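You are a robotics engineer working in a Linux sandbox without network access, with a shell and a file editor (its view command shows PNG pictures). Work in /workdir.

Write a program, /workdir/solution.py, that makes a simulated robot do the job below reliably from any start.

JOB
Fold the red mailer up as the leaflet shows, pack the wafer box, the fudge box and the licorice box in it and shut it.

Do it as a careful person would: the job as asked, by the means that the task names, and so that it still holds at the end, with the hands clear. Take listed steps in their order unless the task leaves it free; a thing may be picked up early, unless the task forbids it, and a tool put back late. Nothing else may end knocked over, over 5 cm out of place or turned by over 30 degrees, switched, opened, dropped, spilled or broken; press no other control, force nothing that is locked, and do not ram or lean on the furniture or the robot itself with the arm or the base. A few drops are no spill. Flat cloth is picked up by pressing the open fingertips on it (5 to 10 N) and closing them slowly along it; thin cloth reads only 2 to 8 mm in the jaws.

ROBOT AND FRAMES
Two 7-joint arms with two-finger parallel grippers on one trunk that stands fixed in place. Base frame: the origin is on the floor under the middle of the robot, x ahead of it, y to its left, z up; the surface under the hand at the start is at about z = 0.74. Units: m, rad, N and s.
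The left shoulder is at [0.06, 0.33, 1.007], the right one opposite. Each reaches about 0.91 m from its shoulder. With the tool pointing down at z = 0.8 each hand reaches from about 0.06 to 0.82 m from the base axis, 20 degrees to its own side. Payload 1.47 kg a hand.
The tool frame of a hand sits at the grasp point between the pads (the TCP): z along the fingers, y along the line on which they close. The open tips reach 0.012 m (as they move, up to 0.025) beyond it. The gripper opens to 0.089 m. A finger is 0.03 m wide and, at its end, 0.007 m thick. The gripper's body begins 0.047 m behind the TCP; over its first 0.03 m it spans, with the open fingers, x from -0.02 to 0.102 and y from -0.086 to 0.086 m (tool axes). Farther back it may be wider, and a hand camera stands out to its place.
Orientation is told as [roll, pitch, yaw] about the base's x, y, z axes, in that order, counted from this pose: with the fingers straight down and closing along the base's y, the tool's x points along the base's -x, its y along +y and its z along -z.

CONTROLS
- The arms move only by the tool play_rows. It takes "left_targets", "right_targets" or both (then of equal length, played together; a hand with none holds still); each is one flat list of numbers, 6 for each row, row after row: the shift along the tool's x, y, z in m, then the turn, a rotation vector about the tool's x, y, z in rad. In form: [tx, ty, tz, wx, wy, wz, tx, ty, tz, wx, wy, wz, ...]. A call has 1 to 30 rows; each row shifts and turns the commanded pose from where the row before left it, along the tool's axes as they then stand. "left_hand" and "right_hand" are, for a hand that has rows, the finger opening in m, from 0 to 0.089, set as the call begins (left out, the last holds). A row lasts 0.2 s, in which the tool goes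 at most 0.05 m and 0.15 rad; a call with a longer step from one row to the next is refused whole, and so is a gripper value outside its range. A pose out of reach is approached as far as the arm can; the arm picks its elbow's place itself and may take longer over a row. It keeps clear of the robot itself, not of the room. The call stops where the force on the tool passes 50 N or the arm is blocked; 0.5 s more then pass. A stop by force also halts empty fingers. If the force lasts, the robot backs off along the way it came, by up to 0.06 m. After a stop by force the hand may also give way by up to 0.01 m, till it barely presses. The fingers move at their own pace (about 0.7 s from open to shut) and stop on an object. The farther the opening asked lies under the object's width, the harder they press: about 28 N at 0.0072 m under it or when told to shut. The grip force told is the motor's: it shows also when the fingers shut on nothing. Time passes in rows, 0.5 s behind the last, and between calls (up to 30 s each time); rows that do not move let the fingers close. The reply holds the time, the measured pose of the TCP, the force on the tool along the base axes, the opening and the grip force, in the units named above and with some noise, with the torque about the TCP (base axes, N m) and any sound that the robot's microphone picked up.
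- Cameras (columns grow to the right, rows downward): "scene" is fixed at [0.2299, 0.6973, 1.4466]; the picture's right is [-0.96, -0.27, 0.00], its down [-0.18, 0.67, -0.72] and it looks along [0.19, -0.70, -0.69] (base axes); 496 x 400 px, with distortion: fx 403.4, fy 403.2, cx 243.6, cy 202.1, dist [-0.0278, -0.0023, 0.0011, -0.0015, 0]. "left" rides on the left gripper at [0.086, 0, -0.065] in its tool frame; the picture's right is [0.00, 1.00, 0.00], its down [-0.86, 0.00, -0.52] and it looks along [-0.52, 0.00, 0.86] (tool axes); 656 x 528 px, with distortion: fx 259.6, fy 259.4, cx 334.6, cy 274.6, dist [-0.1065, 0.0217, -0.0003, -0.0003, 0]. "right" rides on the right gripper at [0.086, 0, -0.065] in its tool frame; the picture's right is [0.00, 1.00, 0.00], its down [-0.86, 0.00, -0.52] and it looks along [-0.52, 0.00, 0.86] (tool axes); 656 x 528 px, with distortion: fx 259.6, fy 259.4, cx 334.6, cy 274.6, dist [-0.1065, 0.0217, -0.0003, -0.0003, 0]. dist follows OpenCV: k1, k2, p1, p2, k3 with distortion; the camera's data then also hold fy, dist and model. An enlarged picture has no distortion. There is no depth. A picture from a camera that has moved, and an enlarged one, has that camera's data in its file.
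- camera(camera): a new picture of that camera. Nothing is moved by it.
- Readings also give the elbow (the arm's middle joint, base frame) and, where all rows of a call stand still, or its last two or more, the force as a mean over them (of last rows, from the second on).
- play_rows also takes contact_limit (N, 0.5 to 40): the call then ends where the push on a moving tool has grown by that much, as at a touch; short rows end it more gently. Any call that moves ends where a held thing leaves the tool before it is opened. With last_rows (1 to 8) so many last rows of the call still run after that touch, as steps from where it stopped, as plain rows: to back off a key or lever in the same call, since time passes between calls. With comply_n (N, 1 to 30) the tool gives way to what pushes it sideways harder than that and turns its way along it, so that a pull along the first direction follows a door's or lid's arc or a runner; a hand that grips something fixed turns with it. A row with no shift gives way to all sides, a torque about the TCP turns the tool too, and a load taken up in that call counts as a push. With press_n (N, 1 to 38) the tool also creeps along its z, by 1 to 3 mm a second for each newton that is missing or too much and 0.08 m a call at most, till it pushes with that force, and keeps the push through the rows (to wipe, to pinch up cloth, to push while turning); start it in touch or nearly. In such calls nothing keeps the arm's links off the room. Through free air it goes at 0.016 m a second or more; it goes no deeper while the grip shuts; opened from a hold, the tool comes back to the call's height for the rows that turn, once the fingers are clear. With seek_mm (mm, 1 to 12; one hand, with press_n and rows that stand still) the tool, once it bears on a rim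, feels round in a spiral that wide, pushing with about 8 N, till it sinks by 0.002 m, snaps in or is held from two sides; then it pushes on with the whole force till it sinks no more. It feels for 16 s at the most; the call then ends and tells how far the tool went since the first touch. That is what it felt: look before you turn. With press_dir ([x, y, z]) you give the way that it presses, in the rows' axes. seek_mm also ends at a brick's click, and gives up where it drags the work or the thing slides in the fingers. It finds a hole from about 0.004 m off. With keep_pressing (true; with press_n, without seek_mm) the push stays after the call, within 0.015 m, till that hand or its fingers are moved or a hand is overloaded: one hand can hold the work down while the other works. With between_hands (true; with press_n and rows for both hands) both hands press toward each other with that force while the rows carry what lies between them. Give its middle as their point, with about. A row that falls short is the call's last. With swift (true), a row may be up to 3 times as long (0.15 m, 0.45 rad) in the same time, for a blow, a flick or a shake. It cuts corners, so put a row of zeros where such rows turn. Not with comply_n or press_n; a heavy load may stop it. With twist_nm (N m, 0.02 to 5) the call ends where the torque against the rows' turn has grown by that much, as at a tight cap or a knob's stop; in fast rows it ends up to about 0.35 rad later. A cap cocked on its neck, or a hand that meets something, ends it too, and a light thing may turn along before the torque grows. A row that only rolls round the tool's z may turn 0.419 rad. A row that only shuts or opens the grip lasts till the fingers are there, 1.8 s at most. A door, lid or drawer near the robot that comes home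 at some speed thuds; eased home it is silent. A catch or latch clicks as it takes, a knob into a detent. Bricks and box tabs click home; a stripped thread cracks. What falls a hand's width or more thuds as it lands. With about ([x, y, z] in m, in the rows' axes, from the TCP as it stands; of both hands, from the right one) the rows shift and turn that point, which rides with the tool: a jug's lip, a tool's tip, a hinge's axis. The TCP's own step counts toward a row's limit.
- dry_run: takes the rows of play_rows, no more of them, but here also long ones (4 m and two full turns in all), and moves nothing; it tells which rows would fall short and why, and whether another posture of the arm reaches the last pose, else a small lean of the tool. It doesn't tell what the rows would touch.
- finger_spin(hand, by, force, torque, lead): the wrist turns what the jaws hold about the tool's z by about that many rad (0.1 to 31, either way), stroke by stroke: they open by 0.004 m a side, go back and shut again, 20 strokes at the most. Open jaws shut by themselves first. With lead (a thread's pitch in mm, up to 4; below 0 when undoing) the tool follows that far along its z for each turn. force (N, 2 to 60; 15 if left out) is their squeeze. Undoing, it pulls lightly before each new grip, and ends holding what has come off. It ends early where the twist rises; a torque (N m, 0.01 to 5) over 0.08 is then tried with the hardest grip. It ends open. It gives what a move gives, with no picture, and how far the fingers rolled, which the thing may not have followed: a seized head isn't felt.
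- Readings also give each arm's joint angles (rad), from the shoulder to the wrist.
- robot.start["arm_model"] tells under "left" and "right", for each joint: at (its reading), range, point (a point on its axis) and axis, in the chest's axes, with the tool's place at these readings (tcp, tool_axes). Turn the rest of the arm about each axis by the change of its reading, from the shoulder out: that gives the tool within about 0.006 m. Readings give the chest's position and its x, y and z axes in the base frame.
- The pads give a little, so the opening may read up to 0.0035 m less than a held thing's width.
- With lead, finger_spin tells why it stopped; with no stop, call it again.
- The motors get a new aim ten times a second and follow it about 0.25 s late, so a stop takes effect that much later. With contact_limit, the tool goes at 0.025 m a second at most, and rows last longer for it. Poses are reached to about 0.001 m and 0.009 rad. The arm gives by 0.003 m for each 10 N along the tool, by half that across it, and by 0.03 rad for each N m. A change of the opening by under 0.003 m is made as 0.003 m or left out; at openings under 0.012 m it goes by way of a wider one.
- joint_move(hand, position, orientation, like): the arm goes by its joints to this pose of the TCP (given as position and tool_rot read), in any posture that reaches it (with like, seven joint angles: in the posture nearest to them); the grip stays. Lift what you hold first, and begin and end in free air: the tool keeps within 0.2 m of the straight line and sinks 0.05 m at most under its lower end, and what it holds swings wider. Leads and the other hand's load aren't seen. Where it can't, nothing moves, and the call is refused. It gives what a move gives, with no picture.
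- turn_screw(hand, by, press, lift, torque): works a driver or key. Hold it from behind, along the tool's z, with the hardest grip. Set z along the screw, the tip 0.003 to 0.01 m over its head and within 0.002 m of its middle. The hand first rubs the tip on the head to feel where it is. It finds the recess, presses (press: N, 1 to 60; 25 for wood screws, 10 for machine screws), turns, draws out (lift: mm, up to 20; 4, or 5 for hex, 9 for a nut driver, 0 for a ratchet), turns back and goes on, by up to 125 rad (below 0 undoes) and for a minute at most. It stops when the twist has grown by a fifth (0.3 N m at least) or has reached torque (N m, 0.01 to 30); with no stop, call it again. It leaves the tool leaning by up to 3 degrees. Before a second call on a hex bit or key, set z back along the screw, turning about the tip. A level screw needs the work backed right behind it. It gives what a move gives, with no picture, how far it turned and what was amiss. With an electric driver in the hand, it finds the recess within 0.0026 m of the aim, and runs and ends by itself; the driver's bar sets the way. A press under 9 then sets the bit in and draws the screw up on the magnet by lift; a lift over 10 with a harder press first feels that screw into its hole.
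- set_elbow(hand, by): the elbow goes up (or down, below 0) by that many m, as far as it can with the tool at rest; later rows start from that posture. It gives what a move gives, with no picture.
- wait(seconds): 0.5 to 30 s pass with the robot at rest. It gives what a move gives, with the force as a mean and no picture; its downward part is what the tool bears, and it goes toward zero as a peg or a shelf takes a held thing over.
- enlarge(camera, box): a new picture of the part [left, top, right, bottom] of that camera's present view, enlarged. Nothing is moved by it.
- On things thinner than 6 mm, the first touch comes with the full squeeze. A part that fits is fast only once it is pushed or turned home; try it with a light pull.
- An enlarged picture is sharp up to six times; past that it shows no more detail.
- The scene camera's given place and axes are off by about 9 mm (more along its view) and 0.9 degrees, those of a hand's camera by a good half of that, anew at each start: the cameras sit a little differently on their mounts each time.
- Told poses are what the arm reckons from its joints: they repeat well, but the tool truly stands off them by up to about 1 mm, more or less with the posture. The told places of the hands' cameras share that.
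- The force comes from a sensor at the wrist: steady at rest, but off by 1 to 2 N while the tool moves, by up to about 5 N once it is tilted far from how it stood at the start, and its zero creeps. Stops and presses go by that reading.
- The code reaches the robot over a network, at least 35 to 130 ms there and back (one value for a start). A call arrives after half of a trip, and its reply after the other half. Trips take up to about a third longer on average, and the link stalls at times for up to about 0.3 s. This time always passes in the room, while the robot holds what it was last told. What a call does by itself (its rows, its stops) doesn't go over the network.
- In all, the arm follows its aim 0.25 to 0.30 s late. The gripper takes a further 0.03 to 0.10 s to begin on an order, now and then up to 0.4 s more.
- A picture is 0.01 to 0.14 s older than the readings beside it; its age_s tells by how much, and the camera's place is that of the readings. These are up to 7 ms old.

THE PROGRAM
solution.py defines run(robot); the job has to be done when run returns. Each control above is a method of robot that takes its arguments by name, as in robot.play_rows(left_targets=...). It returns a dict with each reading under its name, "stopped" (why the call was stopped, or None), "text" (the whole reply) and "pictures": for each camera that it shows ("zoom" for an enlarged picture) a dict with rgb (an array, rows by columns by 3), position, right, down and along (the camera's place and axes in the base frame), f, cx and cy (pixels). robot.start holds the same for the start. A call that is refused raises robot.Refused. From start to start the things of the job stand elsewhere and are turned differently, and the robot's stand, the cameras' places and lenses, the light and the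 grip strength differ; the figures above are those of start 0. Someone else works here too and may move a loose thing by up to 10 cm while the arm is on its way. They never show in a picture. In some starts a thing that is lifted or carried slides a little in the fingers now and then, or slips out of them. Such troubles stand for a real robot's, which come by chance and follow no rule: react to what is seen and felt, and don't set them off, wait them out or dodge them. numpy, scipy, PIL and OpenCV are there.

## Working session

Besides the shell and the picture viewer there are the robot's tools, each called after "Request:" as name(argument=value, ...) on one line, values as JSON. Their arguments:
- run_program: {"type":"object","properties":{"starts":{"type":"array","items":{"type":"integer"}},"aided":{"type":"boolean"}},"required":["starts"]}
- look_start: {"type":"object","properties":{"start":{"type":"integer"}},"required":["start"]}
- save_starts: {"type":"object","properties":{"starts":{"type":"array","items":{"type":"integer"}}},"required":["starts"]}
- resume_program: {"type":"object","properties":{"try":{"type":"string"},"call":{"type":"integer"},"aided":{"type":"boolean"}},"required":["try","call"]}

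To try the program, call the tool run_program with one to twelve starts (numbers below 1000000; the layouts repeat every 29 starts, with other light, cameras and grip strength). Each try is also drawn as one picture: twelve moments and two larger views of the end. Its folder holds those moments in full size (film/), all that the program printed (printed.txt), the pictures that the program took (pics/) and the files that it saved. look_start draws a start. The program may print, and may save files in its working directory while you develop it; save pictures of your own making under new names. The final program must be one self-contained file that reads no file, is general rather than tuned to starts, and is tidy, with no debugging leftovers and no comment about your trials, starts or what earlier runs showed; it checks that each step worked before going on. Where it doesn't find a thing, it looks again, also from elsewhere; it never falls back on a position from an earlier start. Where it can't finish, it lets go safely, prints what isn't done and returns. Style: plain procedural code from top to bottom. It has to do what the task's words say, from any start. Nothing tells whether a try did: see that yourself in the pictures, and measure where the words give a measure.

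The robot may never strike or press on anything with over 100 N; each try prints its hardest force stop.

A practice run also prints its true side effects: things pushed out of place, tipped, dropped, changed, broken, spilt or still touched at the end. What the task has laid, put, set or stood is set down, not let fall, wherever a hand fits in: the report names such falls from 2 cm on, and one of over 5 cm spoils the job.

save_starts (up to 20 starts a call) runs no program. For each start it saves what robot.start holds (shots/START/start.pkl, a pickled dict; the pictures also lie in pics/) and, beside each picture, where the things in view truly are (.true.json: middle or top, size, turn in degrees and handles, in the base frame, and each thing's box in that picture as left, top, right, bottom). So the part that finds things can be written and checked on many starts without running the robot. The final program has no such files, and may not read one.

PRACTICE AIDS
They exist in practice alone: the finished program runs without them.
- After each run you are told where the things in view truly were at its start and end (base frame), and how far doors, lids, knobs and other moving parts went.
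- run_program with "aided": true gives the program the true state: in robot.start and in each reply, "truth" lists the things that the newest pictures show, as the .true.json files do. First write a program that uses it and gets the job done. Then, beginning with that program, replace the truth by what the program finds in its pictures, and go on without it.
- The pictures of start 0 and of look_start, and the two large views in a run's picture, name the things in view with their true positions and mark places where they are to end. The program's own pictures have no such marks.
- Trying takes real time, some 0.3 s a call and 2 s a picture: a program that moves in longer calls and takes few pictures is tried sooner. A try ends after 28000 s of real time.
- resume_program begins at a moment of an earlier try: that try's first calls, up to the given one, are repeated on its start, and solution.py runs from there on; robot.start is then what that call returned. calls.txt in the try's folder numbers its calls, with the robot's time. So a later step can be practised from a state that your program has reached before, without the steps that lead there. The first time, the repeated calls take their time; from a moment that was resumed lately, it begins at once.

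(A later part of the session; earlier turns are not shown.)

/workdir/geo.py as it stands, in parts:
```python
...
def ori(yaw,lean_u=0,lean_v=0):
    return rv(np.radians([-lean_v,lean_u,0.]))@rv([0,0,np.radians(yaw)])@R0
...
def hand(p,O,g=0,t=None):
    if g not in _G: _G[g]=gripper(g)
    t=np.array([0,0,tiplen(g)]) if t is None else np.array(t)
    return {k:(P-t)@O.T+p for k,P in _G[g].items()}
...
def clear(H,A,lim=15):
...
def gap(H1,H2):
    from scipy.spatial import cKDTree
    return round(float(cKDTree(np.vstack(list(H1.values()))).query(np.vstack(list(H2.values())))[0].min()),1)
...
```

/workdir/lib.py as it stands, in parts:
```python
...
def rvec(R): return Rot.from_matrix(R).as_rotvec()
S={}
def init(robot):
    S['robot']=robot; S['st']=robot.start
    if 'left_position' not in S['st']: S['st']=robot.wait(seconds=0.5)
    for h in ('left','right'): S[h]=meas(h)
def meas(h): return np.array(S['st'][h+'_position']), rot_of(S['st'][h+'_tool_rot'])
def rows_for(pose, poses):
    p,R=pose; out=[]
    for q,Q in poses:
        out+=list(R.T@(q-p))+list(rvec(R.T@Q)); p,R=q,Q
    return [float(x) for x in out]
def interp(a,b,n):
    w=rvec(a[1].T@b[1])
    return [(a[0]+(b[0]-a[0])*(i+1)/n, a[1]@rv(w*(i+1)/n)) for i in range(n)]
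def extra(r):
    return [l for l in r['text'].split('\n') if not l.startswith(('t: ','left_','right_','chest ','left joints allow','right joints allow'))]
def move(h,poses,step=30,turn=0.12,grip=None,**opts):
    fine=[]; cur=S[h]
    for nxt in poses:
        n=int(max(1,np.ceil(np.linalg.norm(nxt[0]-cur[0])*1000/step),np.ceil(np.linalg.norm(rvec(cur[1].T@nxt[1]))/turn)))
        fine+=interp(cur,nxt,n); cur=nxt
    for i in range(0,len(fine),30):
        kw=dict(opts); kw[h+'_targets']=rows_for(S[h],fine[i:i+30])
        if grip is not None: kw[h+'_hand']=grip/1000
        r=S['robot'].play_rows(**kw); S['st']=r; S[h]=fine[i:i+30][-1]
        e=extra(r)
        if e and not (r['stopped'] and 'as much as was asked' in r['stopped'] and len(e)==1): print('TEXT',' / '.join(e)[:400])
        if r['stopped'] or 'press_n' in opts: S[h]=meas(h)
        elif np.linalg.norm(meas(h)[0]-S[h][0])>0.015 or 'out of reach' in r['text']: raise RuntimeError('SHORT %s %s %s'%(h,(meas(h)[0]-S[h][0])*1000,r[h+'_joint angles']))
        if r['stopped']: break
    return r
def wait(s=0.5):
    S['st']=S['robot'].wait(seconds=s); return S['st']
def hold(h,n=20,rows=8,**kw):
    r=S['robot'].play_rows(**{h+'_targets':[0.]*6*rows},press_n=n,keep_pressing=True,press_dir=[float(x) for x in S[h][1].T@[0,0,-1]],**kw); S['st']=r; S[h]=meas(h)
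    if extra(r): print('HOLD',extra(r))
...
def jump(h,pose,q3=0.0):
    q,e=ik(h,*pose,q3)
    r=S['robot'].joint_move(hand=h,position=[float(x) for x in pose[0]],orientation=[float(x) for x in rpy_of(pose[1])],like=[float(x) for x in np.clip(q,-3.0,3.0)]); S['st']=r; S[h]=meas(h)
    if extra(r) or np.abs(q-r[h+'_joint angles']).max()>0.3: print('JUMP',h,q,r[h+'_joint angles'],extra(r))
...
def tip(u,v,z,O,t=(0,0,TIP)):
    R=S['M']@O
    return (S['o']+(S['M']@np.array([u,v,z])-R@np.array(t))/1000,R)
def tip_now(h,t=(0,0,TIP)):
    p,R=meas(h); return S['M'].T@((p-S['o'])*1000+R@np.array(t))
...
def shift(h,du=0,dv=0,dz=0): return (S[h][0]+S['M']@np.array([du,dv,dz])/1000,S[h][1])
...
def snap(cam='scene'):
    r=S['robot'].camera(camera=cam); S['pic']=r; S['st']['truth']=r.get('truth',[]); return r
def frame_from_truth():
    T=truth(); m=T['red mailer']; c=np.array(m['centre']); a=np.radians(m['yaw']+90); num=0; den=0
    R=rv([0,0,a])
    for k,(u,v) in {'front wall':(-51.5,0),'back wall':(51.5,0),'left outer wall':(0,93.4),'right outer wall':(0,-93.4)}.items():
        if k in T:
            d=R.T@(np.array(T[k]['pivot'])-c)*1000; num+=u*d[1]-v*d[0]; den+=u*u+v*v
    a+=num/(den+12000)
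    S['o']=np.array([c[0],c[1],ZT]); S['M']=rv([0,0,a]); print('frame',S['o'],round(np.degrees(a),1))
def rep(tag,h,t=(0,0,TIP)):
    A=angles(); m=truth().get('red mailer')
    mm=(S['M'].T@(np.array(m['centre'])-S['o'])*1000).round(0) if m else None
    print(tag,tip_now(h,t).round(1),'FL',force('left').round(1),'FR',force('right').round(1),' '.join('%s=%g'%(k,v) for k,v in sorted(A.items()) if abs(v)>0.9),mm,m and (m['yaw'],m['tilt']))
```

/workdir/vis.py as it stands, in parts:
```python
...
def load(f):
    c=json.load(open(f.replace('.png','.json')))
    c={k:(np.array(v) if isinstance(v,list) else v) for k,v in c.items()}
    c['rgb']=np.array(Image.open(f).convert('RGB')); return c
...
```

```bash
cd /workdir && cat geo.py && cat vis.py && cat mont.py && ls runs && ls shots/4 shots/4/pics
```

```text
import numpy as np, cv2
from scipy.spatial.transform import Rotation as Rot
def rv(v): return Rot.from_rotvec(v).as_matrix()
R0=np.diag([-1.,1,-1])
def ori(yaw,lean_u=0,lean_v=0):
    return rv(np.radians([-lean_v,lean_u,0.]))@rv([0,0,np.radians(yaw)])@R0
def sym(p): return p+[(u,-v) for u,v in p[::-1]]
PAN={'base':(None,None,None,[(-51.5,-93.4),(51.5,-93.4),(51.5,93.4),(-51.5,93.4)]),
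 'front':('base',(-51.5,0),(0,1),sym([(-51.5,89.9),(-114,89.9)])),
 'back':('base',(51.5,0),(0,-1),sym([(51.5,89.9),(114.6,89.9)])),
 'lid':('back',(114.6,0),(0,-1),sym([(114.6,82.1),(214.5,82.1)])),
 'tuck':('lid',(214.5,0),(0,-1),sym([(214.5,77),(252,77),(264,71),(270,57)]))}
for n,s in (('L',1),('R',-1)):
    m=lambda p:[(u,s*v) for u,v in p]
    ear=[(54.5,89.9),(54.5,132),(58,135),(97,135),(110,112),(112,89.9)]
    PAN['bear'+n]=('back',(0,s*89.9),(s,0),m(ear))
    PAN['fear'+n]=('front',(0,s*89.9),(s,0),m([(-u,v) for u,v in ear]))
    PAN['wing'+n]=('lid',(0,s*82.1),(s,0),m([(117,82.1),(124,100),(140,119),(165,137),(192,137),(211,82.1)]))
    PAN['outer'+n]=('base',(0,s*93.4),(s,0),m([(-53,93.4),(53,93.4),(53,156.4),(-53,156.4)]))
    PAN['top'+n]=('outer'+n,(0,s*156.4),(s,0),m([(-50,156.4),(50,156.4),(50,163.2),(-50,163.2)]))
    PAN['inner'+n]=('top'+n,(0,s*163.2),(s,0),m([(-49.5,163.2),(49.5,163.2),(46,224),(-46,224)]))
def frames(A):
    F={'base':(np.eye(3),np.array([0,0,1.5]))}
    for k,(par,piv,ax,_) in PAN.items():
        if par is None: continue
        R,t=F[par]; Q=rv(np.radians(A.get(k,0))*np.array([*ax,0.])); p=np.array([*piv,0.])
        F[k]=(R@Q,t+R@(p-Q@p))
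    return F
def boxpts(x,y,z,st=3.):
    g=[np.linspace(a,b,max(2,int(abs(b-a)/st)+1)) for a,b in (x,y,z)]
    P=np.stack(np.meshgrid(*g,indexing='ij'),-1); m=np.zeros(P.shape[:3],bool)
    m[[0,-1]]=True; m[:,[0,-1]]=True; m[:,:,[0,-1]]=True
    return P[m]
def seg(a,b,hx,r):
    n=int(np.linalg.norm(np.subtract(a,b))/3)+2
    return np.vstack([boxpts((-hx,hx),(-r,r),(-r,r),5)+[0,*(np.array(a)+(np.subtract(b,a))*t)] for t in np.linspace(0,1,n)])
def tiplen(g): return np.interp(g,[0,20,50,65,89],[24.2,25.0,22.8,19.7,12])
def gripper(g=0):
    T=tiplen(g); parts={}
    el=np.array([np.interp(g,[0,45,89],[50,70,86]),np.interp(g,[0,45,89],[-36,-49,-66])])
    pad=np.vstack([boxpts((-15.4,15.4),(g/2,g/2+6),(T-38,T),2),boxpts((-9,9),(g/2+6,g/2+13),(T-38,T-9),2)])
    link=np.vstack([seg((g/2+10,T-44),(g/2+29,T-60),13,5),seg((g/2+29,T-60),el+[-5,-4],7,4),seg((g/2+9,T-44),(g/4+15,-50),14,5)])
    parts['pad']=np.vstack([pad,pad*[1,-1,1]]); parts['link']=np.vstack([link,link*[1,-1,1]])
    b=[]
    for z in np.arange(-45,-290,-4.):
        hx=np.interp(z,[-150,-45],[37,24]); hy=np.interp(z,[-150,-100,-45],[40,50,51])
        t=np.linspace(0,2*np.pi,60); e=0.5 if z>-150 else 1
        b.append(np.c_[hx*np.sign(np.cos(t))*abs(np.cos(t))**e,hy*np.sign(np.sin(t))*abs(np.sin(t))**e,z+0*t])
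    b.append(boxpts((-20,20),(-46,46),(-46,-45),5))
    parts['body']=np.vstack(b); parts['block']=boxpts((-57,-33),(-15,15),(-116,-80),4)
    c=boxpts((-13,13),(-15,15),(-13,13),4)@rv([0,-0.545,0]).T+[89.5,0,-80.5]
    st=np.array([[35+45*t,y,-122+30*t+dz] for t in np.linspace(0,1,14) for y in(-6,6) for dz in (-5,5)])
    parts['cam']=np.vstack([c,st])
    return parts
_G={}
def hand(p,O,g=0,t=None):
    if g not in _G: _G[g]=gripper(g)
    t=np.array([0,0,tiplen(g)]) if t is None else np.array(t)
    return {k:(P-t)@O.T+p for k,P in _G[g].items()}
def pdist(P,poly):
    poly=np.array(poly,float); a=poly; b=np.roll(poly,-1,0); d=b-a
    w=P[:,None,:2]-a; t=np.clip((w*d).sum(-1)/(d*d).sum(-1),0,1)
    e=np.linalg.norm(w-t[...,None]*d,axis=-1).min(1); cr=d[:,0]*w[...,1]-d[:,1]*w[...,0]
    e[(cr>=0).all(1)|(cr<=0).all(1)]=0
    return np.hypot(e,np.maximum(abs(P[:,2])-1.5,0))
def clear(H,A,lim=15):
    F=frames(A); out={}
    for k,(R,t) in F.items():
        for n,P in H.items():
            d=pdist((P-t)@R,PAN[k][3]).min()
            if d<lim: out[n+'-'+k]=round(float(d),1)
    for n,P in H.items():
        if P[:,2].min()<lim: out[n+'-table']=round(float(P[:,2].min()),1)
    return out
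def gap(H1,H2):
    from scipy.spatial import cKDTree
    return round(float(cKDTree(np.vstack(list(H1.values()))).query(np.vstack(list(H2.values())))[0].min()),1)
def draw(hands,A,s=1.3):
    F=frames(A); ims=[]
    for ex,ey,o in (([0,-1,0],[0,0,-1],(260,270)),([1,0,0],[0,0,-1],(220,270))):
        im=np.full((int(290*s),int(520*s),3),255,np.uint8); M=np.array([ex,ey]).T
        for H,c in zip(hands,((0,0,200),(0,140,0))):
            for x,y in ((np.vstack(list(H.values()))@M+o)*s).astype(int):
                if 0<=x<im.shape[1] and 0<=y<im.shape[0]: im[y,x]=c
        for k,(R,t) in F.items():
            P=np.c_[np.array(PAN[k][3]),np.zeros(len(PAN[k][3]))]@R.T+t
            cv2.polylines(im,[((P@M+o)*s).astype(np.int32)],True,(220,0,0),1)
        ims.append(im)
    return np.hstack(ims)
import numpy as np, cv2, json
from PIL import Image
def load(f):
    c=json.load(open(f.replace('.png','.json')))
    c={k:(np.array(v) if isinstance(v,list) else v) for k,v in c.items()}
    c['rgb']=np.array(Image.open(f).convert('RGB')); return c
def project(pic,P):
    d=np.asarray(P,float)-pic['position']
    z=d@pic['along']; x=d@pic['right']/z; y=d@pic['down']/z
    if pic.get('dist') is not None:
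        k1,k2,p1,p2,k3=pic['dist']; r2=x*x+y*y; g=1+k1*r2+k2*r2*r2+k3*r2**3
        x,y=x*g+2*p1*x*y+p2*(r2+2*x*x), y*g+p1*(r2+2*y*y)+2*p2*x*y
    return np.stack([x*pic['f']+pic['cx'], y*pic.get('fy',pic['f'])+pic['cy']],-1)
def rectify(pic,o,ex,ey,xr,yr,res):
    xs=np.arange(xr[0],xr[1],res); ys=np.arange(yr[0],yr[1],res)
    P=o+xs[None,:,None]*ex+ys[:,None,None]*ey
    uv=project(pic,P).astype(np.float32)
    return cv2.remap(pic['rgb'],uv[...,0],uv[...,1],cv2.INTER_CUBIC)
def grid(im,xr,yr,res,step):
    im=im.copy(); ov=im.copy()
    for x in np.arange(np.ceil(xr[0]/step)*step,xr[1],step):
        i=int(round((x-xr[0])/res)); cv2.line(ov,(i,0),(i,im.shape[0]),(0,255,255),1)
    for y in np.arange(np.ceil(yr[0]/step)*step,yr[1],step):
        j=int(round((y-yr[0])/res)); cv2.line(ov,(0,j),(im.shape[1],j),(0,255,255),1)
    im=cv2.addWeighted(im,0.75,ov,0.25,0)
    for x in np.arange(np.ceil(xr[0]/step)*step,xr[1],step):
        cv2.putText(im,'%d'%round(x*1000),(int((x-xr[0])/res)-8,10),0,0.33,(0,255,255),1)
    for y in np.arange(np.ceil(yr[0]/step)*step,yr[1],step):
        cv2.putText(im,'%d'%round(y*1000),(0,int((y-yr[0])/res)+3),0,0.33,(0,255,255),1)
    return im
import sys, numpy as np
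from PIL import Image, ImageDraw
# usage: mont.py out cols scale files...
out,cols,sc=sys.argv[1],int(sys.argv[2]),float(sys.argv[3]); fs=sys.argv[4:]
ims=[Image.open(f).convert('RGB') for f in fs]
w=int(max(i.width for i in ims)*sc); h=int(max(i.height for i in ims)*sc)
rows=(len(ims)+cols-1)//cols
M=Image.new('RGB',(w*cols,h*rows))
for k,(im,f) in enumerate(zip(ims,fs)):
    s=min(w/im.width,h/im.height); im=im.resize((int(im.width*s),int(im.height*s)),Image.LANCZOS)
    ImageDraw.Draw(im).text((3,3),f.split('/')[-1],fill=(0,255,255))
    M.paste(im,((k%cols)*w,(k//cols)*h))
M.save(out)
003_start0
004_start8
005_start4
006_start4
007_start4
008_start4
009_start4
010_start4
011_start4
012_start4
013_start6
014_start6
015_start4
shots/4:
pics
start.pkl

shots/4/pics:
000_left.json
000_left.png
000_left.true.json
000_right.json
000_right.png
000_right.true.json
000_scene.json
000_scene.png
000_scene.true.json
```

View /workdir/start0/pics/000_scene.png

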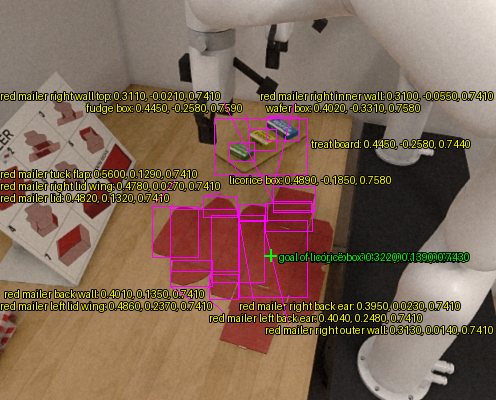

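```bash
cd /workdir && python3 mont.py tmp/m.png 3 0.8 shots/4/pics/000_scene.png shots/4/pics/000_left.png shots/4/pics/000_right.png && python3 -c "
import json
for t in json.load(open('shots/4/pics/000_scene.true.json')): print(t)
" ; ls tmp pics | head -80
```

```text
time_s
things
pics:

tmp:
leaf.png
m.png
scenes0.png
scenes1.png
scenes2.png
```

View /workdir/tmp/m.png

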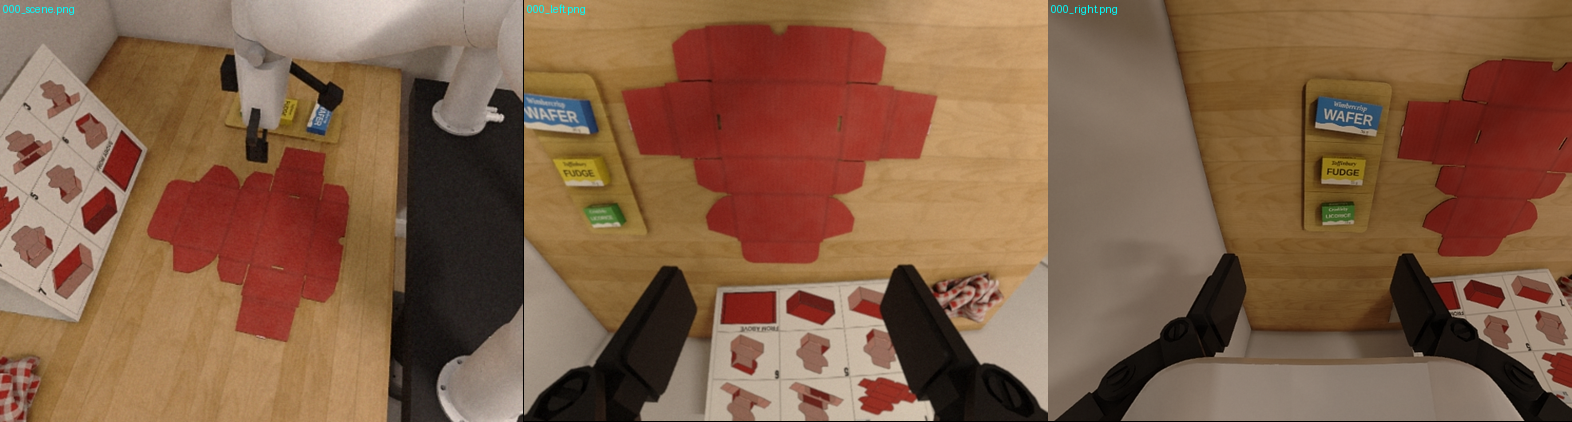

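View /workdir/tmp/leaf.png

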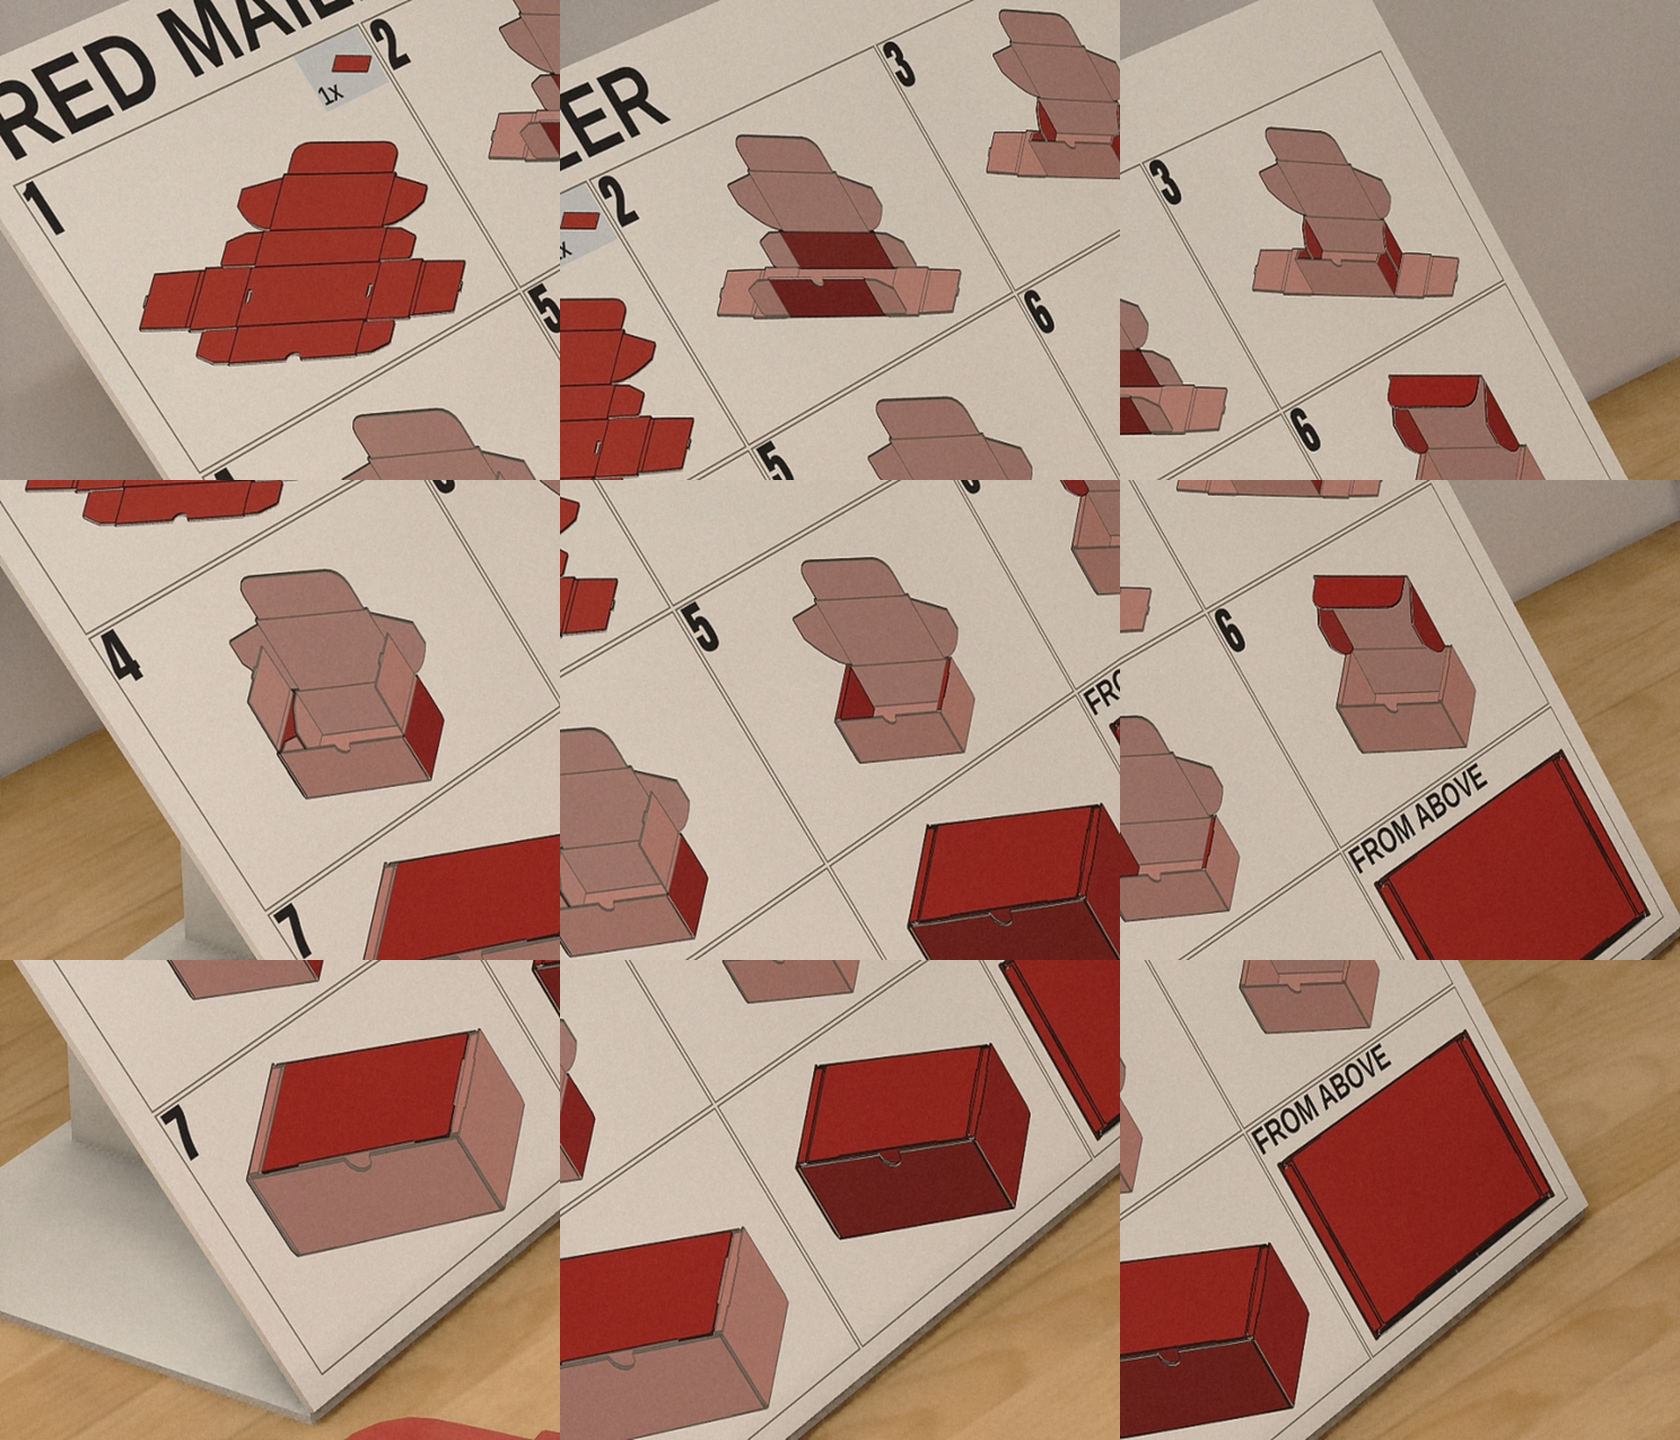

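```bash
cd /workdir && python3 -c "
import json
for t in json.load(open('shots/4/pics/000_left.true.json'))['things']: print(t)
" ; cat runs/015_start4/printed.txt | head -40; cat solution.py | tail -30
```

```text
{'name': 'red mailer', 'centre': [0.41, 0.077, 0.741], 'size': [0.186, 0.103, 0.003], 'yaw': -91.0, 'tilt': 0, 'foot_top_z': [0.74, 0.743], 'box': [229, 101, 408, 201]}
{'name': 'wafer box', 'centre': [0.384, -0.244, 0.758], 'size': [0.095, 0.044, 0.018], 'yaw': 83.0, 'tilt': 0, 'foot_top_z': [0.749, 0.767], 'box': [-9, 113, 97, 171]}
{'name': 'red mailer inside', 'top': [0.414, 0.077, 0.743], 'size': [0.142, 0.076], 'yaw': -91.0}
{'name': 'fudge box', 'centre': [0.469, -0.247, 0.759], 'size': [0.07, 0.044, 0.02], 'yaw': 88.0, 'tilt': 0, 'foot_top_z': [0.749, 0.769], 'box': [36, 193, 111, 235]}
{'name': 'licorice box', 'centre': [0.554, -0.25, 0.758], 'size': [0.06, 0.04, 0.018], 'yaw': 93.0, 'tilt': 0, 'foot_top_z': [0.749, 0.767], 'box': [73, 254, 128, 286]}
{'name': 'red mailer back wall', 'centre': [0.493, 0.075, 0.741], 'moves': 'turns', 'axis': [-0.02, -1.0, 0.0], 'pivot': [0.462, 0.076, 0.741], 'now': -0.0, 'shut_open': [90.0, 0.0], 'box': [246, 197, 393, 246]}
{'name': 'treat board', 'centre': [0.469, -0.247, 0.744], 'size': [0.13, 0.27, 0.009], 'yaw': 88.0, 'tilt': 0, 'foot_top_z': [0.74, 0.749], 'box': [-10, 83, 165, 296]}
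{'name': 'red mailer left back ear', 'centre': [0.495, 0.187, 0.741], 'handles': [[0.491, 0.204, 0.741]], 'moves': 'turns', 'axis': [1.0, -0.02, 0.0], 'pivot': [0.496, 0.165, 0.741], 'now': 0.0, 'shut_open': [90.0, 0.0], 'box': [387, 201, 429, 244]}
{'name': 'red mailer left outer wall', 'centre': [0.413, 0.202, 0.741], 'moves': 'turns', 'axis': [1.0, -0.02, 0.0], 'pivot': [0.413, 0.17, 0.741], 'now': -0.0, 'shut_open': [90.0, 0.0], 'box': [393, 104, 468, 203]}
{'name': 'red mailer lid', 'centre': [0.575, 0.073, 0.741], 'moves': 'turns', 'axis': [-0.02, -1.0, 0.0], 'pivot': [0.525, 0.074, 0.741], 'now': -0.0, 'shut_open': [90.0, 0.0], 'box': [259, 243, 382, 304]}
{'name': 'red mailer front wall', 'centre': [0.328, 0.079, 0.741], 'moves': 'turns', 'axis': [0.02, 1.0, 0.0], 'pivot': [0.359, 0.078, 0.741], 'now': 0.0, 'shut_open': [90.0, 0.0], 'box': [222, 31, 415, 108]}
{'name': 'red mailer right back ear', 'centre': [0.489, -0.038, 0.741], 'handles': [[0.485, -0.054, 0.741]], 'moves': 'turns', 'axis': [-1.0, 0.02, 0.0], 'pivot': [0.492, -0.015, 0.741], 'now': 0.0, 'shut_open': [90.0, 0.0], 'box': [211, 198, 254, 243]}
{'name': 'red mailer right outer wall', 'centre': [0.407, -0.048, 0.741], 'moves': 'turns', 'axis': [-1.0, 0.02, 0.0], 'pivot': [0.408, -0.016, 0.741], 'now': -0.0, 'shut_open': [90.0, 0.0], 'box': [171, 100, 248, 200]}
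{'name': 'red mailer left wall top', 'centre': [0.414, 0.237, 0.741], 'moves': 'turns', 'axis': [1.0, -0.02, 0.0], 'pivot': [0.414, 0.233, 0.741], 'now': -0.0, 'shut_open': [90.0, 0.0], 'box': [442, 112, 472, 200]}
{'name': 'red mailer left lid wing', 'centre': [0.577, 0.178, 0.741], 'handles': [[0.587, 0.201, 0.741]], 'moves': 'turns', 'axis': [1.0, -0.02, 0.0], 'pivot': [0.575, 0.155, 0.741], 'now': 0.0, 'shut_open': [90.0, 0.0], 'box': [374, 247, 414, 300]}
{'name': 'red mailer left front ear', 'centre': [0.331, 0.191, 0.741], 'handles': [[0.336, 0.208, 0.741]], 'moves': 'turns', 'axis': [1.0, -0.02, 0.0], 'pivot': [0.329, 0.169, 0.741], 'now': -0.0, 'shut_open': [90.0, 0.0], 'box': [401, 37, 457, 106]}
t: 12.8
left_position: [0.4484, 0.075, 0.7642]
left_tool_rot: [-0.004, -0.171, 3.121]
left_ft_force: [-4.6, 1.7, 11.3]
left_wrist_torque: [0.12, -0.09, 0.05]
left_gripper_width: 0.0662
left_gripper_force: 3.0
left_joint angles: [0.414, 0.417, 0.14, 2.115, 0.038, 0.764, 0.496]
left_elbow: [0.2089, 0.2571, 1.2541]
right_position: [0.447, -0.2903, 1.0263]
right_tool_rot: [0.0, 0.002, 0.002]
right_ft_force: [0.1, 0.1, 0.1]
right_wrist_torque: [-0.01, 0.02, 0.0]
right_gripper_width: 0.0888
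right_gripper_force: 0.1
right_joint angles: [-1.122, -0.621, 0.963, 2.147, 0.504, 1.407, 2.791]
right_elbow: [0.0358, -0.18, 1.2632]
left joints allow a turn about the tool's z of: [4.189, -3.142]
chest position: [-0.0001, 0.0002, 1.0072]
chest axes: [[1.0, 0.0, 0.0003], [0.0, 1.0, 0.0], [-0.0003, 0.0, 1.0]]
        if k in T and abs(T[k]['centre'][2]-0.741)<0.002 and abs(T[k]['now'])<1:
            d=np.array(T[k]['centre'])-c; a=np.arctan2(d[1],d[0]); break
    S['o']=np.array([c[0],c[1],ZT]); S['M']=rv([0,0,a]); print('frame',S['o'],np.degrees(a))
def ori(yaw,lean_u=0,lean_v=0):
    """yaw deg about z in the mailer frame; the top of the hand leans toward +u / +v by these deg."""
    w=np.radians([-lean_v,lean_u,0.])
    return rv(w)@rv([0,0,np.radians(yaw)])@R0
def tip(u,v,z,O,t=(0,0,TIP)):
    R=S['M']@O
    return (S['o']+S['M']@(np.array([u,v,z])/1000)-R@np.array(t),R)
def tip_now(h,t=(0,0,TIP)):
    p,R=meas(h); return S['M'].T@(p+R@np.array(t)-S['o'])*1000
def force(h): return S['M'].T@np.array(S['st'][h+'_ft_force'])
def rep(tag,h,keys=None):
    A=angles(); m=truth().get('red mailer')
    mm=(S['M'].T@(np.array(m['centre'])-S['o'])*1000).round(0) if m else None
    print(tag,'tip',tip_now(h).round(1),'FL',force('left').round(1),'FR',force('right').round(1),{k:v for k,v in A.items() if (keys is None and abs(v)>0.5) or (keys and k in keys)},mm,m and (m['yaw'],m['tilt']))

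def turn_to(h,yaw_deg,p=None):
    """spin about the vertical to an unwrapped base yaw"""
    y0=S.setdefault('yaw'+h,0.0); y1=np.radians(yaw_deg); n=int(max(1,np.ceil(abs(y1-y0)/0.4)))
    p0=S[h][0]; p=p0 if p is None else p
    move(**{h:[(p0+(p-p0)*(i+1)/n,rot_of([0,0,y0+(y1-y0)*(i+1)/n])) for i in range(n)]}); S['yaw'+h]=y1

def hold(h,n=20):
    r=S['robot'].play_rows(**{h+'_targets':[0.]*6*8},press_n=n,keep_pressing=True); S['st']=r; S[h]=meas(h)
    print('HOLD',[l for l in r['text'].split('\n') if not l.startswith(('t: ','left_','right_','chest ','left joints allow','right joints allow'))])
def run(robot):
    print(robot.start['text'])
    robot.camera(camera='scene')
```

```bash
cd /workdir && cat > tmp/c1.py <<'EOF'
import sys; sys.path.insert(0,'/workdir')
from geo import *
# front wall
for hp,ho,g in (((30,-40,3),ori(90,0,-20),36),((10,-45,3),ori(180,20,0),50)):
    H=hand(np.array(hp),ho,g)
    for yaw,t in ((180,(15.4,0,24.2)),(0,(-15.4,0,24.2))):
        for th,p in ((0,(-112,50,1)),(108,(-38,50,48))):
            L=hand(np.array(p),ori(yaw,-3,0),0,t)
            print(hp,yaw,th,gap(H,L),clear(H,{'front':th},10))
# back wall holder
for hp,ho,g in (((10,-35,3),ori(0,-17,0),50),((15,-35,3),ori(0,-20,0),50),((0,-40,3),ori(45,-15,-15),0)):
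    H=hand(np.array(hp),ho,g)
    for th in (90,108): print(hp,th,clear(H,{'front':90,'back':th},12))
EOF
python3 tmp/c1.py
```

```text
(30, -40, 3) 180 0 70.3 {'pad-base': 0.0, 'pad-back': 0.0, 'pad-table': -2.3}
(30, -40, 3) 180 108 58.2 {'pad-base': 0.0, 'link-front': 1.8, 'pad-back': 0.0, 'pad-table': -2.3}
(30, -40, 3) 0 0 97.8 {'pad-base': 0.0, 'pad-back': 0.0, 'pad-table': -2.3}
(30, -40, 3) 0 108 58.2 {'pad-base': 0.0, 'link-front': 1.8, 'pad-back': 0.0, 'pad-table': -2.3}
(10, -45, 3) 180 0 61.5 {'pad-base': 0.0, 'pad-table': -2.3}
(10, -45, 3) 180 108 33.5 {'pad-base': 0.0, 'pad-table': -2.3}
(10, -45, 3) 0 0 94.1 {'pad-base': 0.0, 'pad-table': -2.3}
(10, -45, 3) 0 108 44.5 {'pad-base': 0.0, 'pad-table': -2.3}
(10, -35, 3) 90 {'pad-base': 0.0, 'pad-table': -1.5}
(10, -35, 3) 108 {'pad-base': 0.0, 'body-lid': 1.1, 'block-lid': 0.0, 'body-tuck': 0.0, 'block-tuck': 10.6, 'body-wingR': 10.6, 'pad-table': -1.5}
(15, -35, 3) 90 {'pad-base': 0.0, 'pad-table': -2.3}
(15, -35, 3) 108 {'pad-base': 0.0, 'body-lid': 4.0, 'block-lid': 0.0, 'body-tuck': 1.9, 'block-tuck': 10.2, 'pad-table': -2.3}
(0, -40, 3) 90 {'pad-base': 0.0, 'link-front': 0.0, 'body-front': 0.0, 'pad-table': -2.6}
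(0, -40, 3) 108 {'pad-base': 0.0, 'link-front': 0.0, 'body-front': 0.0, 'link-back': 6.7, 'body-back': 11.7, 'link-lid': 7.0, 'body-lid': 0.0, 'block-lid': 0.0, 'body-tuck': 0.0, 'block-tuck': 1.8, 'link-bearR': 9.3, 'link-wingR': 5.8, 'body-wingR': 0.0, 'pad-table': -2.6}
```

```bash
cd /workdir && cat lib.py > solution.py && cat >> solution.py <<'EOF'

NX=(15.4,0,24.2); NXm=(-15.4,0,24.2)
def tl(g): return (0,0,float(np.interp(g,[0,20,50,65,89],[24.2,25.2,22.8,19.7,12])))
def place_hold(h,u,v,O,g,n):
    move(h,[tip(u,v,60,O,tl(g))],grip=g)
    move(h,[tip(u,v,14,O,tl(g))])
    move(h,[tip(u,v,-2,O,tl(g))],step=2,contact_limit=4)
    hold(h,n)
def run(robot):
    init(robot); snap('left'); frame_from_truth()
    O=ori(180); jump('left',tip(0,0,200,O))
    move('left',[tip(10,0,15,O,tl(65))],grip=65)
    move('left',[tip(10,0,-2,O,tl(65))],step=2,contact_limit=4)
    hold('left',12)
    rep('pressed','left',tl(65))
    z=tip_now('left',tl(65))[2]
    S['o']=np.array([0.43,0.16,ZT]); S['M']=np.eye(3)
    move('left',[tip(10,0,z,O,tl(65))],step=10,turn=0.05,press_n=12)
    rep('dragged','left',tl(65))
    move('left',[shift('left',dz=200)],grip=0)
    snap('scene'); frame_from_truth()
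    O=ori(0,-25,0); jump('right',tip(15,-35,150,O))
    O=ori(180,2,0); jump('left',tip(280,30,120,O,NX))
    place_hold('right',15,-35,ori(0,-25,0),50,25)
    move('left',[tip(278,30,12,O,NX)])
    move('left',[tip(278,30,-3,O,NX)],step=2,contact_limit=2)
    z0=tip_now('left',NX)[2]; rep('table','left',NX)
    move('left',[tip(278,30,z0+1,O,NX)])
    move('left',[tip(262,30,z0+1,O,NX)],step=1,contact_limit=3)
    u0=tip_now('left',NX)[0]; snap('scene'); rep('edge','left',NX)
    r=u0-51.5-2
    for th in (0,3,8,15,30,45,60,75,90):
        a=np.radians(th); rr=r-min(th,8)/8*1.0
        move('left',[tip(51.5+rr*np.cos(b),30,z0+1+rr*np.sin(b),O,NX) for b in np.linspace(S.get('a',0),a,6)[1:]],step=10); S['a']=a
        rep('th%d'%th,'left',NX)
        if th in (30,90): snap('scene')
    move('left',[shift('left',du=110)]); snap('scene'); rep('released','left',NX)
EOF
sed -i "s/if 'left_position' not in S\['st'\]: S\['st'\]=robot.wait(seconds=0.5)/if 'left_position' not in S['st']: S['st']=robot.wait(seconds=0.5)/" solution.py; python3 -m py_compile solution.py
```

```text
(no output)
```

Request:
run_program(starts=[4], aided=true)

```text
start 4: the program crashed; ended at 15 s after 9 calls; force stops 0; side effects: none; picture: runs/016_start4/film.png
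truly, at the start (base frame, m): red mailer middle [0.41, 0.077, 0.741], turned -91.0 degrees; wafer box middle [0.384, -0.244, 0.758], turned 83.0 degrees; red mailer inside top [0.414, 0.077, 0.743], turned -91.0 degrees; fudge box middle [0.469, -0.247, 0.759], turned 88.0 degrees; licorice box middle [0.554, -0.25, 0.758], turned 93.0 degrees; red mailer back wall middle [0.493, 0.075, 0.741], turned to -0.0 degrees (shut 90.0, open 0.0); treat board middle [0.469, -0.247, 0.744], turned 88.0 degrees; red mailer left back ear middle [0.495, 0.187, 0.741], turned to 0.0 degrees (shut 90.0, open 0.0); red mailer left outer wall middle [0.413, 0.202, 0.741], turned to -0.0 degrees (shut 90.0, open 0.0); red mailer lid middle [0.575, 0.073, 0.741], turned to -0.0 degrees (shut 90.0, open 0.0); red mailer front wall middle [0.328, 0.079, 0.741], turned to 0.0 degrees (shut 90.0, open 0.0); red mailer right back ear middle [0.489, -0.038, 0.741], turned to 0.0 degrees (shut 90.0, open 0.0); red mailer right outer wall middle [0.407, -0.048, 0.741], turned to -0.0 degrees (shut 90.0, open 0.0); red mailer left wall top middle [0.414, 0.237, 0.741], turned to -0.0 degrees (shut 90.0, open 0.0); red mailer left lid wing middle [0.577, 0.178, 0.741], turned to 0.0 degrees (shut 90.0, open 0.0); red mailer left front ear middle [0.331, 0.191, 0.741], turned to -0.0 degrees (shut 90.0, open 0.0)
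truly, at the end (base frame, m): red mailer middle [0.431, 0.141, 0.742], turned -93.0 degrees; wafer box middle [0.384, -0.244, 0.758], turned 83.0 degrees; red mailer inside top [0.435, 0.141, 0.743], turned -93.0 degrees; fudge box middle [0.469, -0.247, 0.759], turned 88.0 degrees; licorice box middle [0.554, -0.25, 0.758], turned 93.0 degrees; red mailer back wall middle [0.514, 0.137, 0.742], turned to 0.0 degrees (shut 90.0, open 0.0); red mailer front wall middle [0.349, 0.145, 0.742], turned to 0.1 degrees (shut 90.0, open 0.0); red mailer left outer wall middle [0.437, 0.266, 0.742], turned to 0.0 degrees (shut 90.0, open 0.0); red mailer left back ear middle [0.518, 0.249, 0.742], turned to 0.0 degrees (shut 90.0, open 0.0); red mailer left front ear middle [0.355, 0.257, 0.742], turned to 0.0 degrees (shut 90.0, open 0.0); red mailer left wall top middle [0.439, 0.3, 0.742], turned to 0.0 degrees (shut 90.0, open 0.0); red mailer right outer wall middle [0.425, 0.016, 0.742], turned to 0.0 degrees (shut 90.0, open 0.0); red mailer right back ear middle [0.508, 0.025, 0.742], turned to 0.1 degrees (shut 90.0, open 0.0); red mailer lid middle [0.596, 0.133, 0.742], turned to -0.0 degrees (shut 90.0, open 0.0); red mailer right front ear middle [0.345, 0.032, 0.742], turned to 0.0 degrees (shut 90.0, open 0.0); red mailer left inner wall middle [0.44, 0.334, 0.742], turned to 0.0 degrees (shut 90.0, open 0.0)
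truly, parts that move: red mailer back wall turns from 90 (shut) to 0 (open) degrees: -0 at the start, -0 to -0 on the way, 0 at the end; red mailer left back ear turns from 90 (shut) to 0 (open) degrees: 0 at the start, 0 to 0 on the way, 0 at the end; red mailer left outer wall turns from 90 (shut) to 0 (open) degrees: -0 at the start, -0 to -0 on the way, 0 at the end; red mailer lid turns from 90 (shut) to 0 (open) degrees: -0 at the start, -0 to -0 on the way, -0 at the end; red mailer front wall turns from 90 (shut) to 0 (open) degrees: 0 at the start, 0 to 0.1 on the way, 0.1 at the end; red mailer right back ear turns from 90 (shut) to 0 (open) degrees: 0 at the start, 0 to 0.1 on the way, 0.1 at the end; red mailer right outer wall turns from 90 (shut) to 0 (open) degrees: -0 at the start, -0 to -0 on the way, 0 at the end; red mailer left wall top turns from 90 (shut) to 0 (open) degrees: -0 at the start, -0 to -0 on the way, 0 at the end
frame [0.41  0.077 0.74 ] -1.3
pressed [11.  -0.8  2.4] FL [-4.6  1.9 12.9] FR [ 0.  -0.1 -0.1]  [0. 0. 1.] (-91.0, 0)
dragged [12.2 -4.8  2.2] FL [-5.  -3.9 18.4] FR [-0.1  0.2  0.2]  [  1. -20.   1.] (-93.0, 0)
TEXT stopped in row 3 (left hand): the held thing left the tool; the commanded pose is now the measured one
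frame [0.431 0.141 0.74 ] -2.9
Traceback (most recent call last):
  File "solution.py", line 123, in run
    O=ori(0,-25,0); jump('right',tip(15,-35,150,O))
                    ~~~~^^^^^^^^^^^^^^^^^^^^^^^^^^^
  File "solution.py", line 71, in jump
    r=S['robot'].joint_move(hand=h,position=[float(x) for x in pose[0]],orientation=[float(x) for x in rpy_of(pose[1])],like=[float(x) for x in np.clip(q,-3.0,3.0)]); S['st']=r; S[h]=meas(h)
Refused: it found no way there; nothing moved
```

```bash
cd /workdir && python3 - <<'EOF'
s=open('lib.py').read()
old=s[s.index("    for i in range(0,len(fine),30):"):s.index("def wait(s=0.5)")]
new='''    while fine:
        part=fine[:30]; kw=dict(opts); kw[h+'_targets']=rows_for(S[h],part)
        if grip is not None: kw[h+'_hand']=grip/1000
        r=S['robot'].play_rows(**kw); S['st']=r; S[h]=part[-1]
        e=extra(r)
        if e and not (r['stopped'] and 'as much as was asked' in r['stopped'] and len(e)==1): print('TEXT',' / '.join(e)[:400])
        if r['stopped'] or 'press_n' in opts: S[h]=meas(h)
        elif np.linalg.norm(meas(h)[0]-S[h][0])>0.015 or 'out of reach' in r['text']: raise RuntimeError('SHORT %s %s %s'%(h,(meas(h)[0]-S[h][0])*1000,r[h+'_joint angles']))
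        if r['stopped'] and 'left the tool' in r['stopped']:
            k=int(np.argmin([np.linalg.norm(q-S[h][0])+0.2*np.linalg.norm(rvec(Q.T@S[h][1])) for q,Q in part]))
            fine=interp(S[h],fine[k],2)+fine[k+1:]; continue
        if r['stopped']: break
        fine=fine[30:]
    return r
'''
s=s.replace(old,new)
s+='''
NX=(15.4,0,24.2); NXm=(-15.4,0,24.2)
def tl(g): return (0,0,float(np.interp(g,[0,20,50,65,89],[24.2,25.2,22.8,19.7,12])))
def place_hold(h,u,v,O,g,n):
    move(h,[tip(u,v,60,O,tl(g)),tip(u,v,16,O,tl(g))],grip=g)
    move(h,[tip(u,v,-2,O,tl(g))],step=2,contact_limit=4)
    hold(h,n)
'''
open('lib.py','w').write(s)
EOF
cat > e1.py <<'EOF'
def run(robot):
    init(robot); snap('left'); frame_from_truth()
    O=ori(180); jump('left',tip(0,0,200,O))
    move('left',[tip(10,0,15,O,tl(50))],grip=50)
    move('left',[tip(10,0,-2,O,tl(50))],step=2,contact_limit=4)
    hold('left',20)
    rep('pressed','left',tl(50))
    z=tip_now('left',tl(50))[2]
    S['o']=np.array([0.43,0.16,ZT]); S['M']=np.eye(3)
    move('left',[tip(10,0,z,O,tl(50))],step=5,turn=0.03,press_n=20)
    rep('dragged','left',tl(50))
    move('left',[shift('left',dz=200)])
    snap('scene'); frame_from_truth()
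    O=ori(180,2,0); move('left',[tip(280,30,120,O,NX)],grip=0)
    jump('right',tip(15,-35,150,ori(0,-25,0)))
    place_hold('right',15,-35,ori(0,-25,0),50,25)
    move('left',[tip(278,30,12,O,NX)])
    move('left',[tip(278,30,-3,O,NX)],step=2,contact_limit=2)
    z0=tip_now('left',NX)[2]; rep('table','left',NX)
    move('left',[tip(278,30,z0+1,O,NX)])
    move('left',[tip(262,30,z0+1,O,NX)],step=1,contact_limit=3)
    u0=tip_now('left',NX)[0]; snap('scene'); rep('edge','left',NX)
    r=u0-51.5-2
    for th in (0,3,8,15,30,45,60,75,90):
        a=np.radians(th); rr=r-min(th,8)/8*1.0
        move('left',[tip(51.5+rr*np.cos(b),30,z0+1+rr*np.sin(b),O,NX) for b in np.linspace(S.get('a',0),a,6)[1:]],step=10); S['a']=a
        rep('th%d'%th,'left',NX)
        if th in (30,90): snap('scene')
    move('left',[shift('left',du=110)]); snap('scene'); rep('released','left',NX)
EOF
cat lib.py e1.py > solution.py; python3 -m py_compile solution.py
```

```text
(no output)
```

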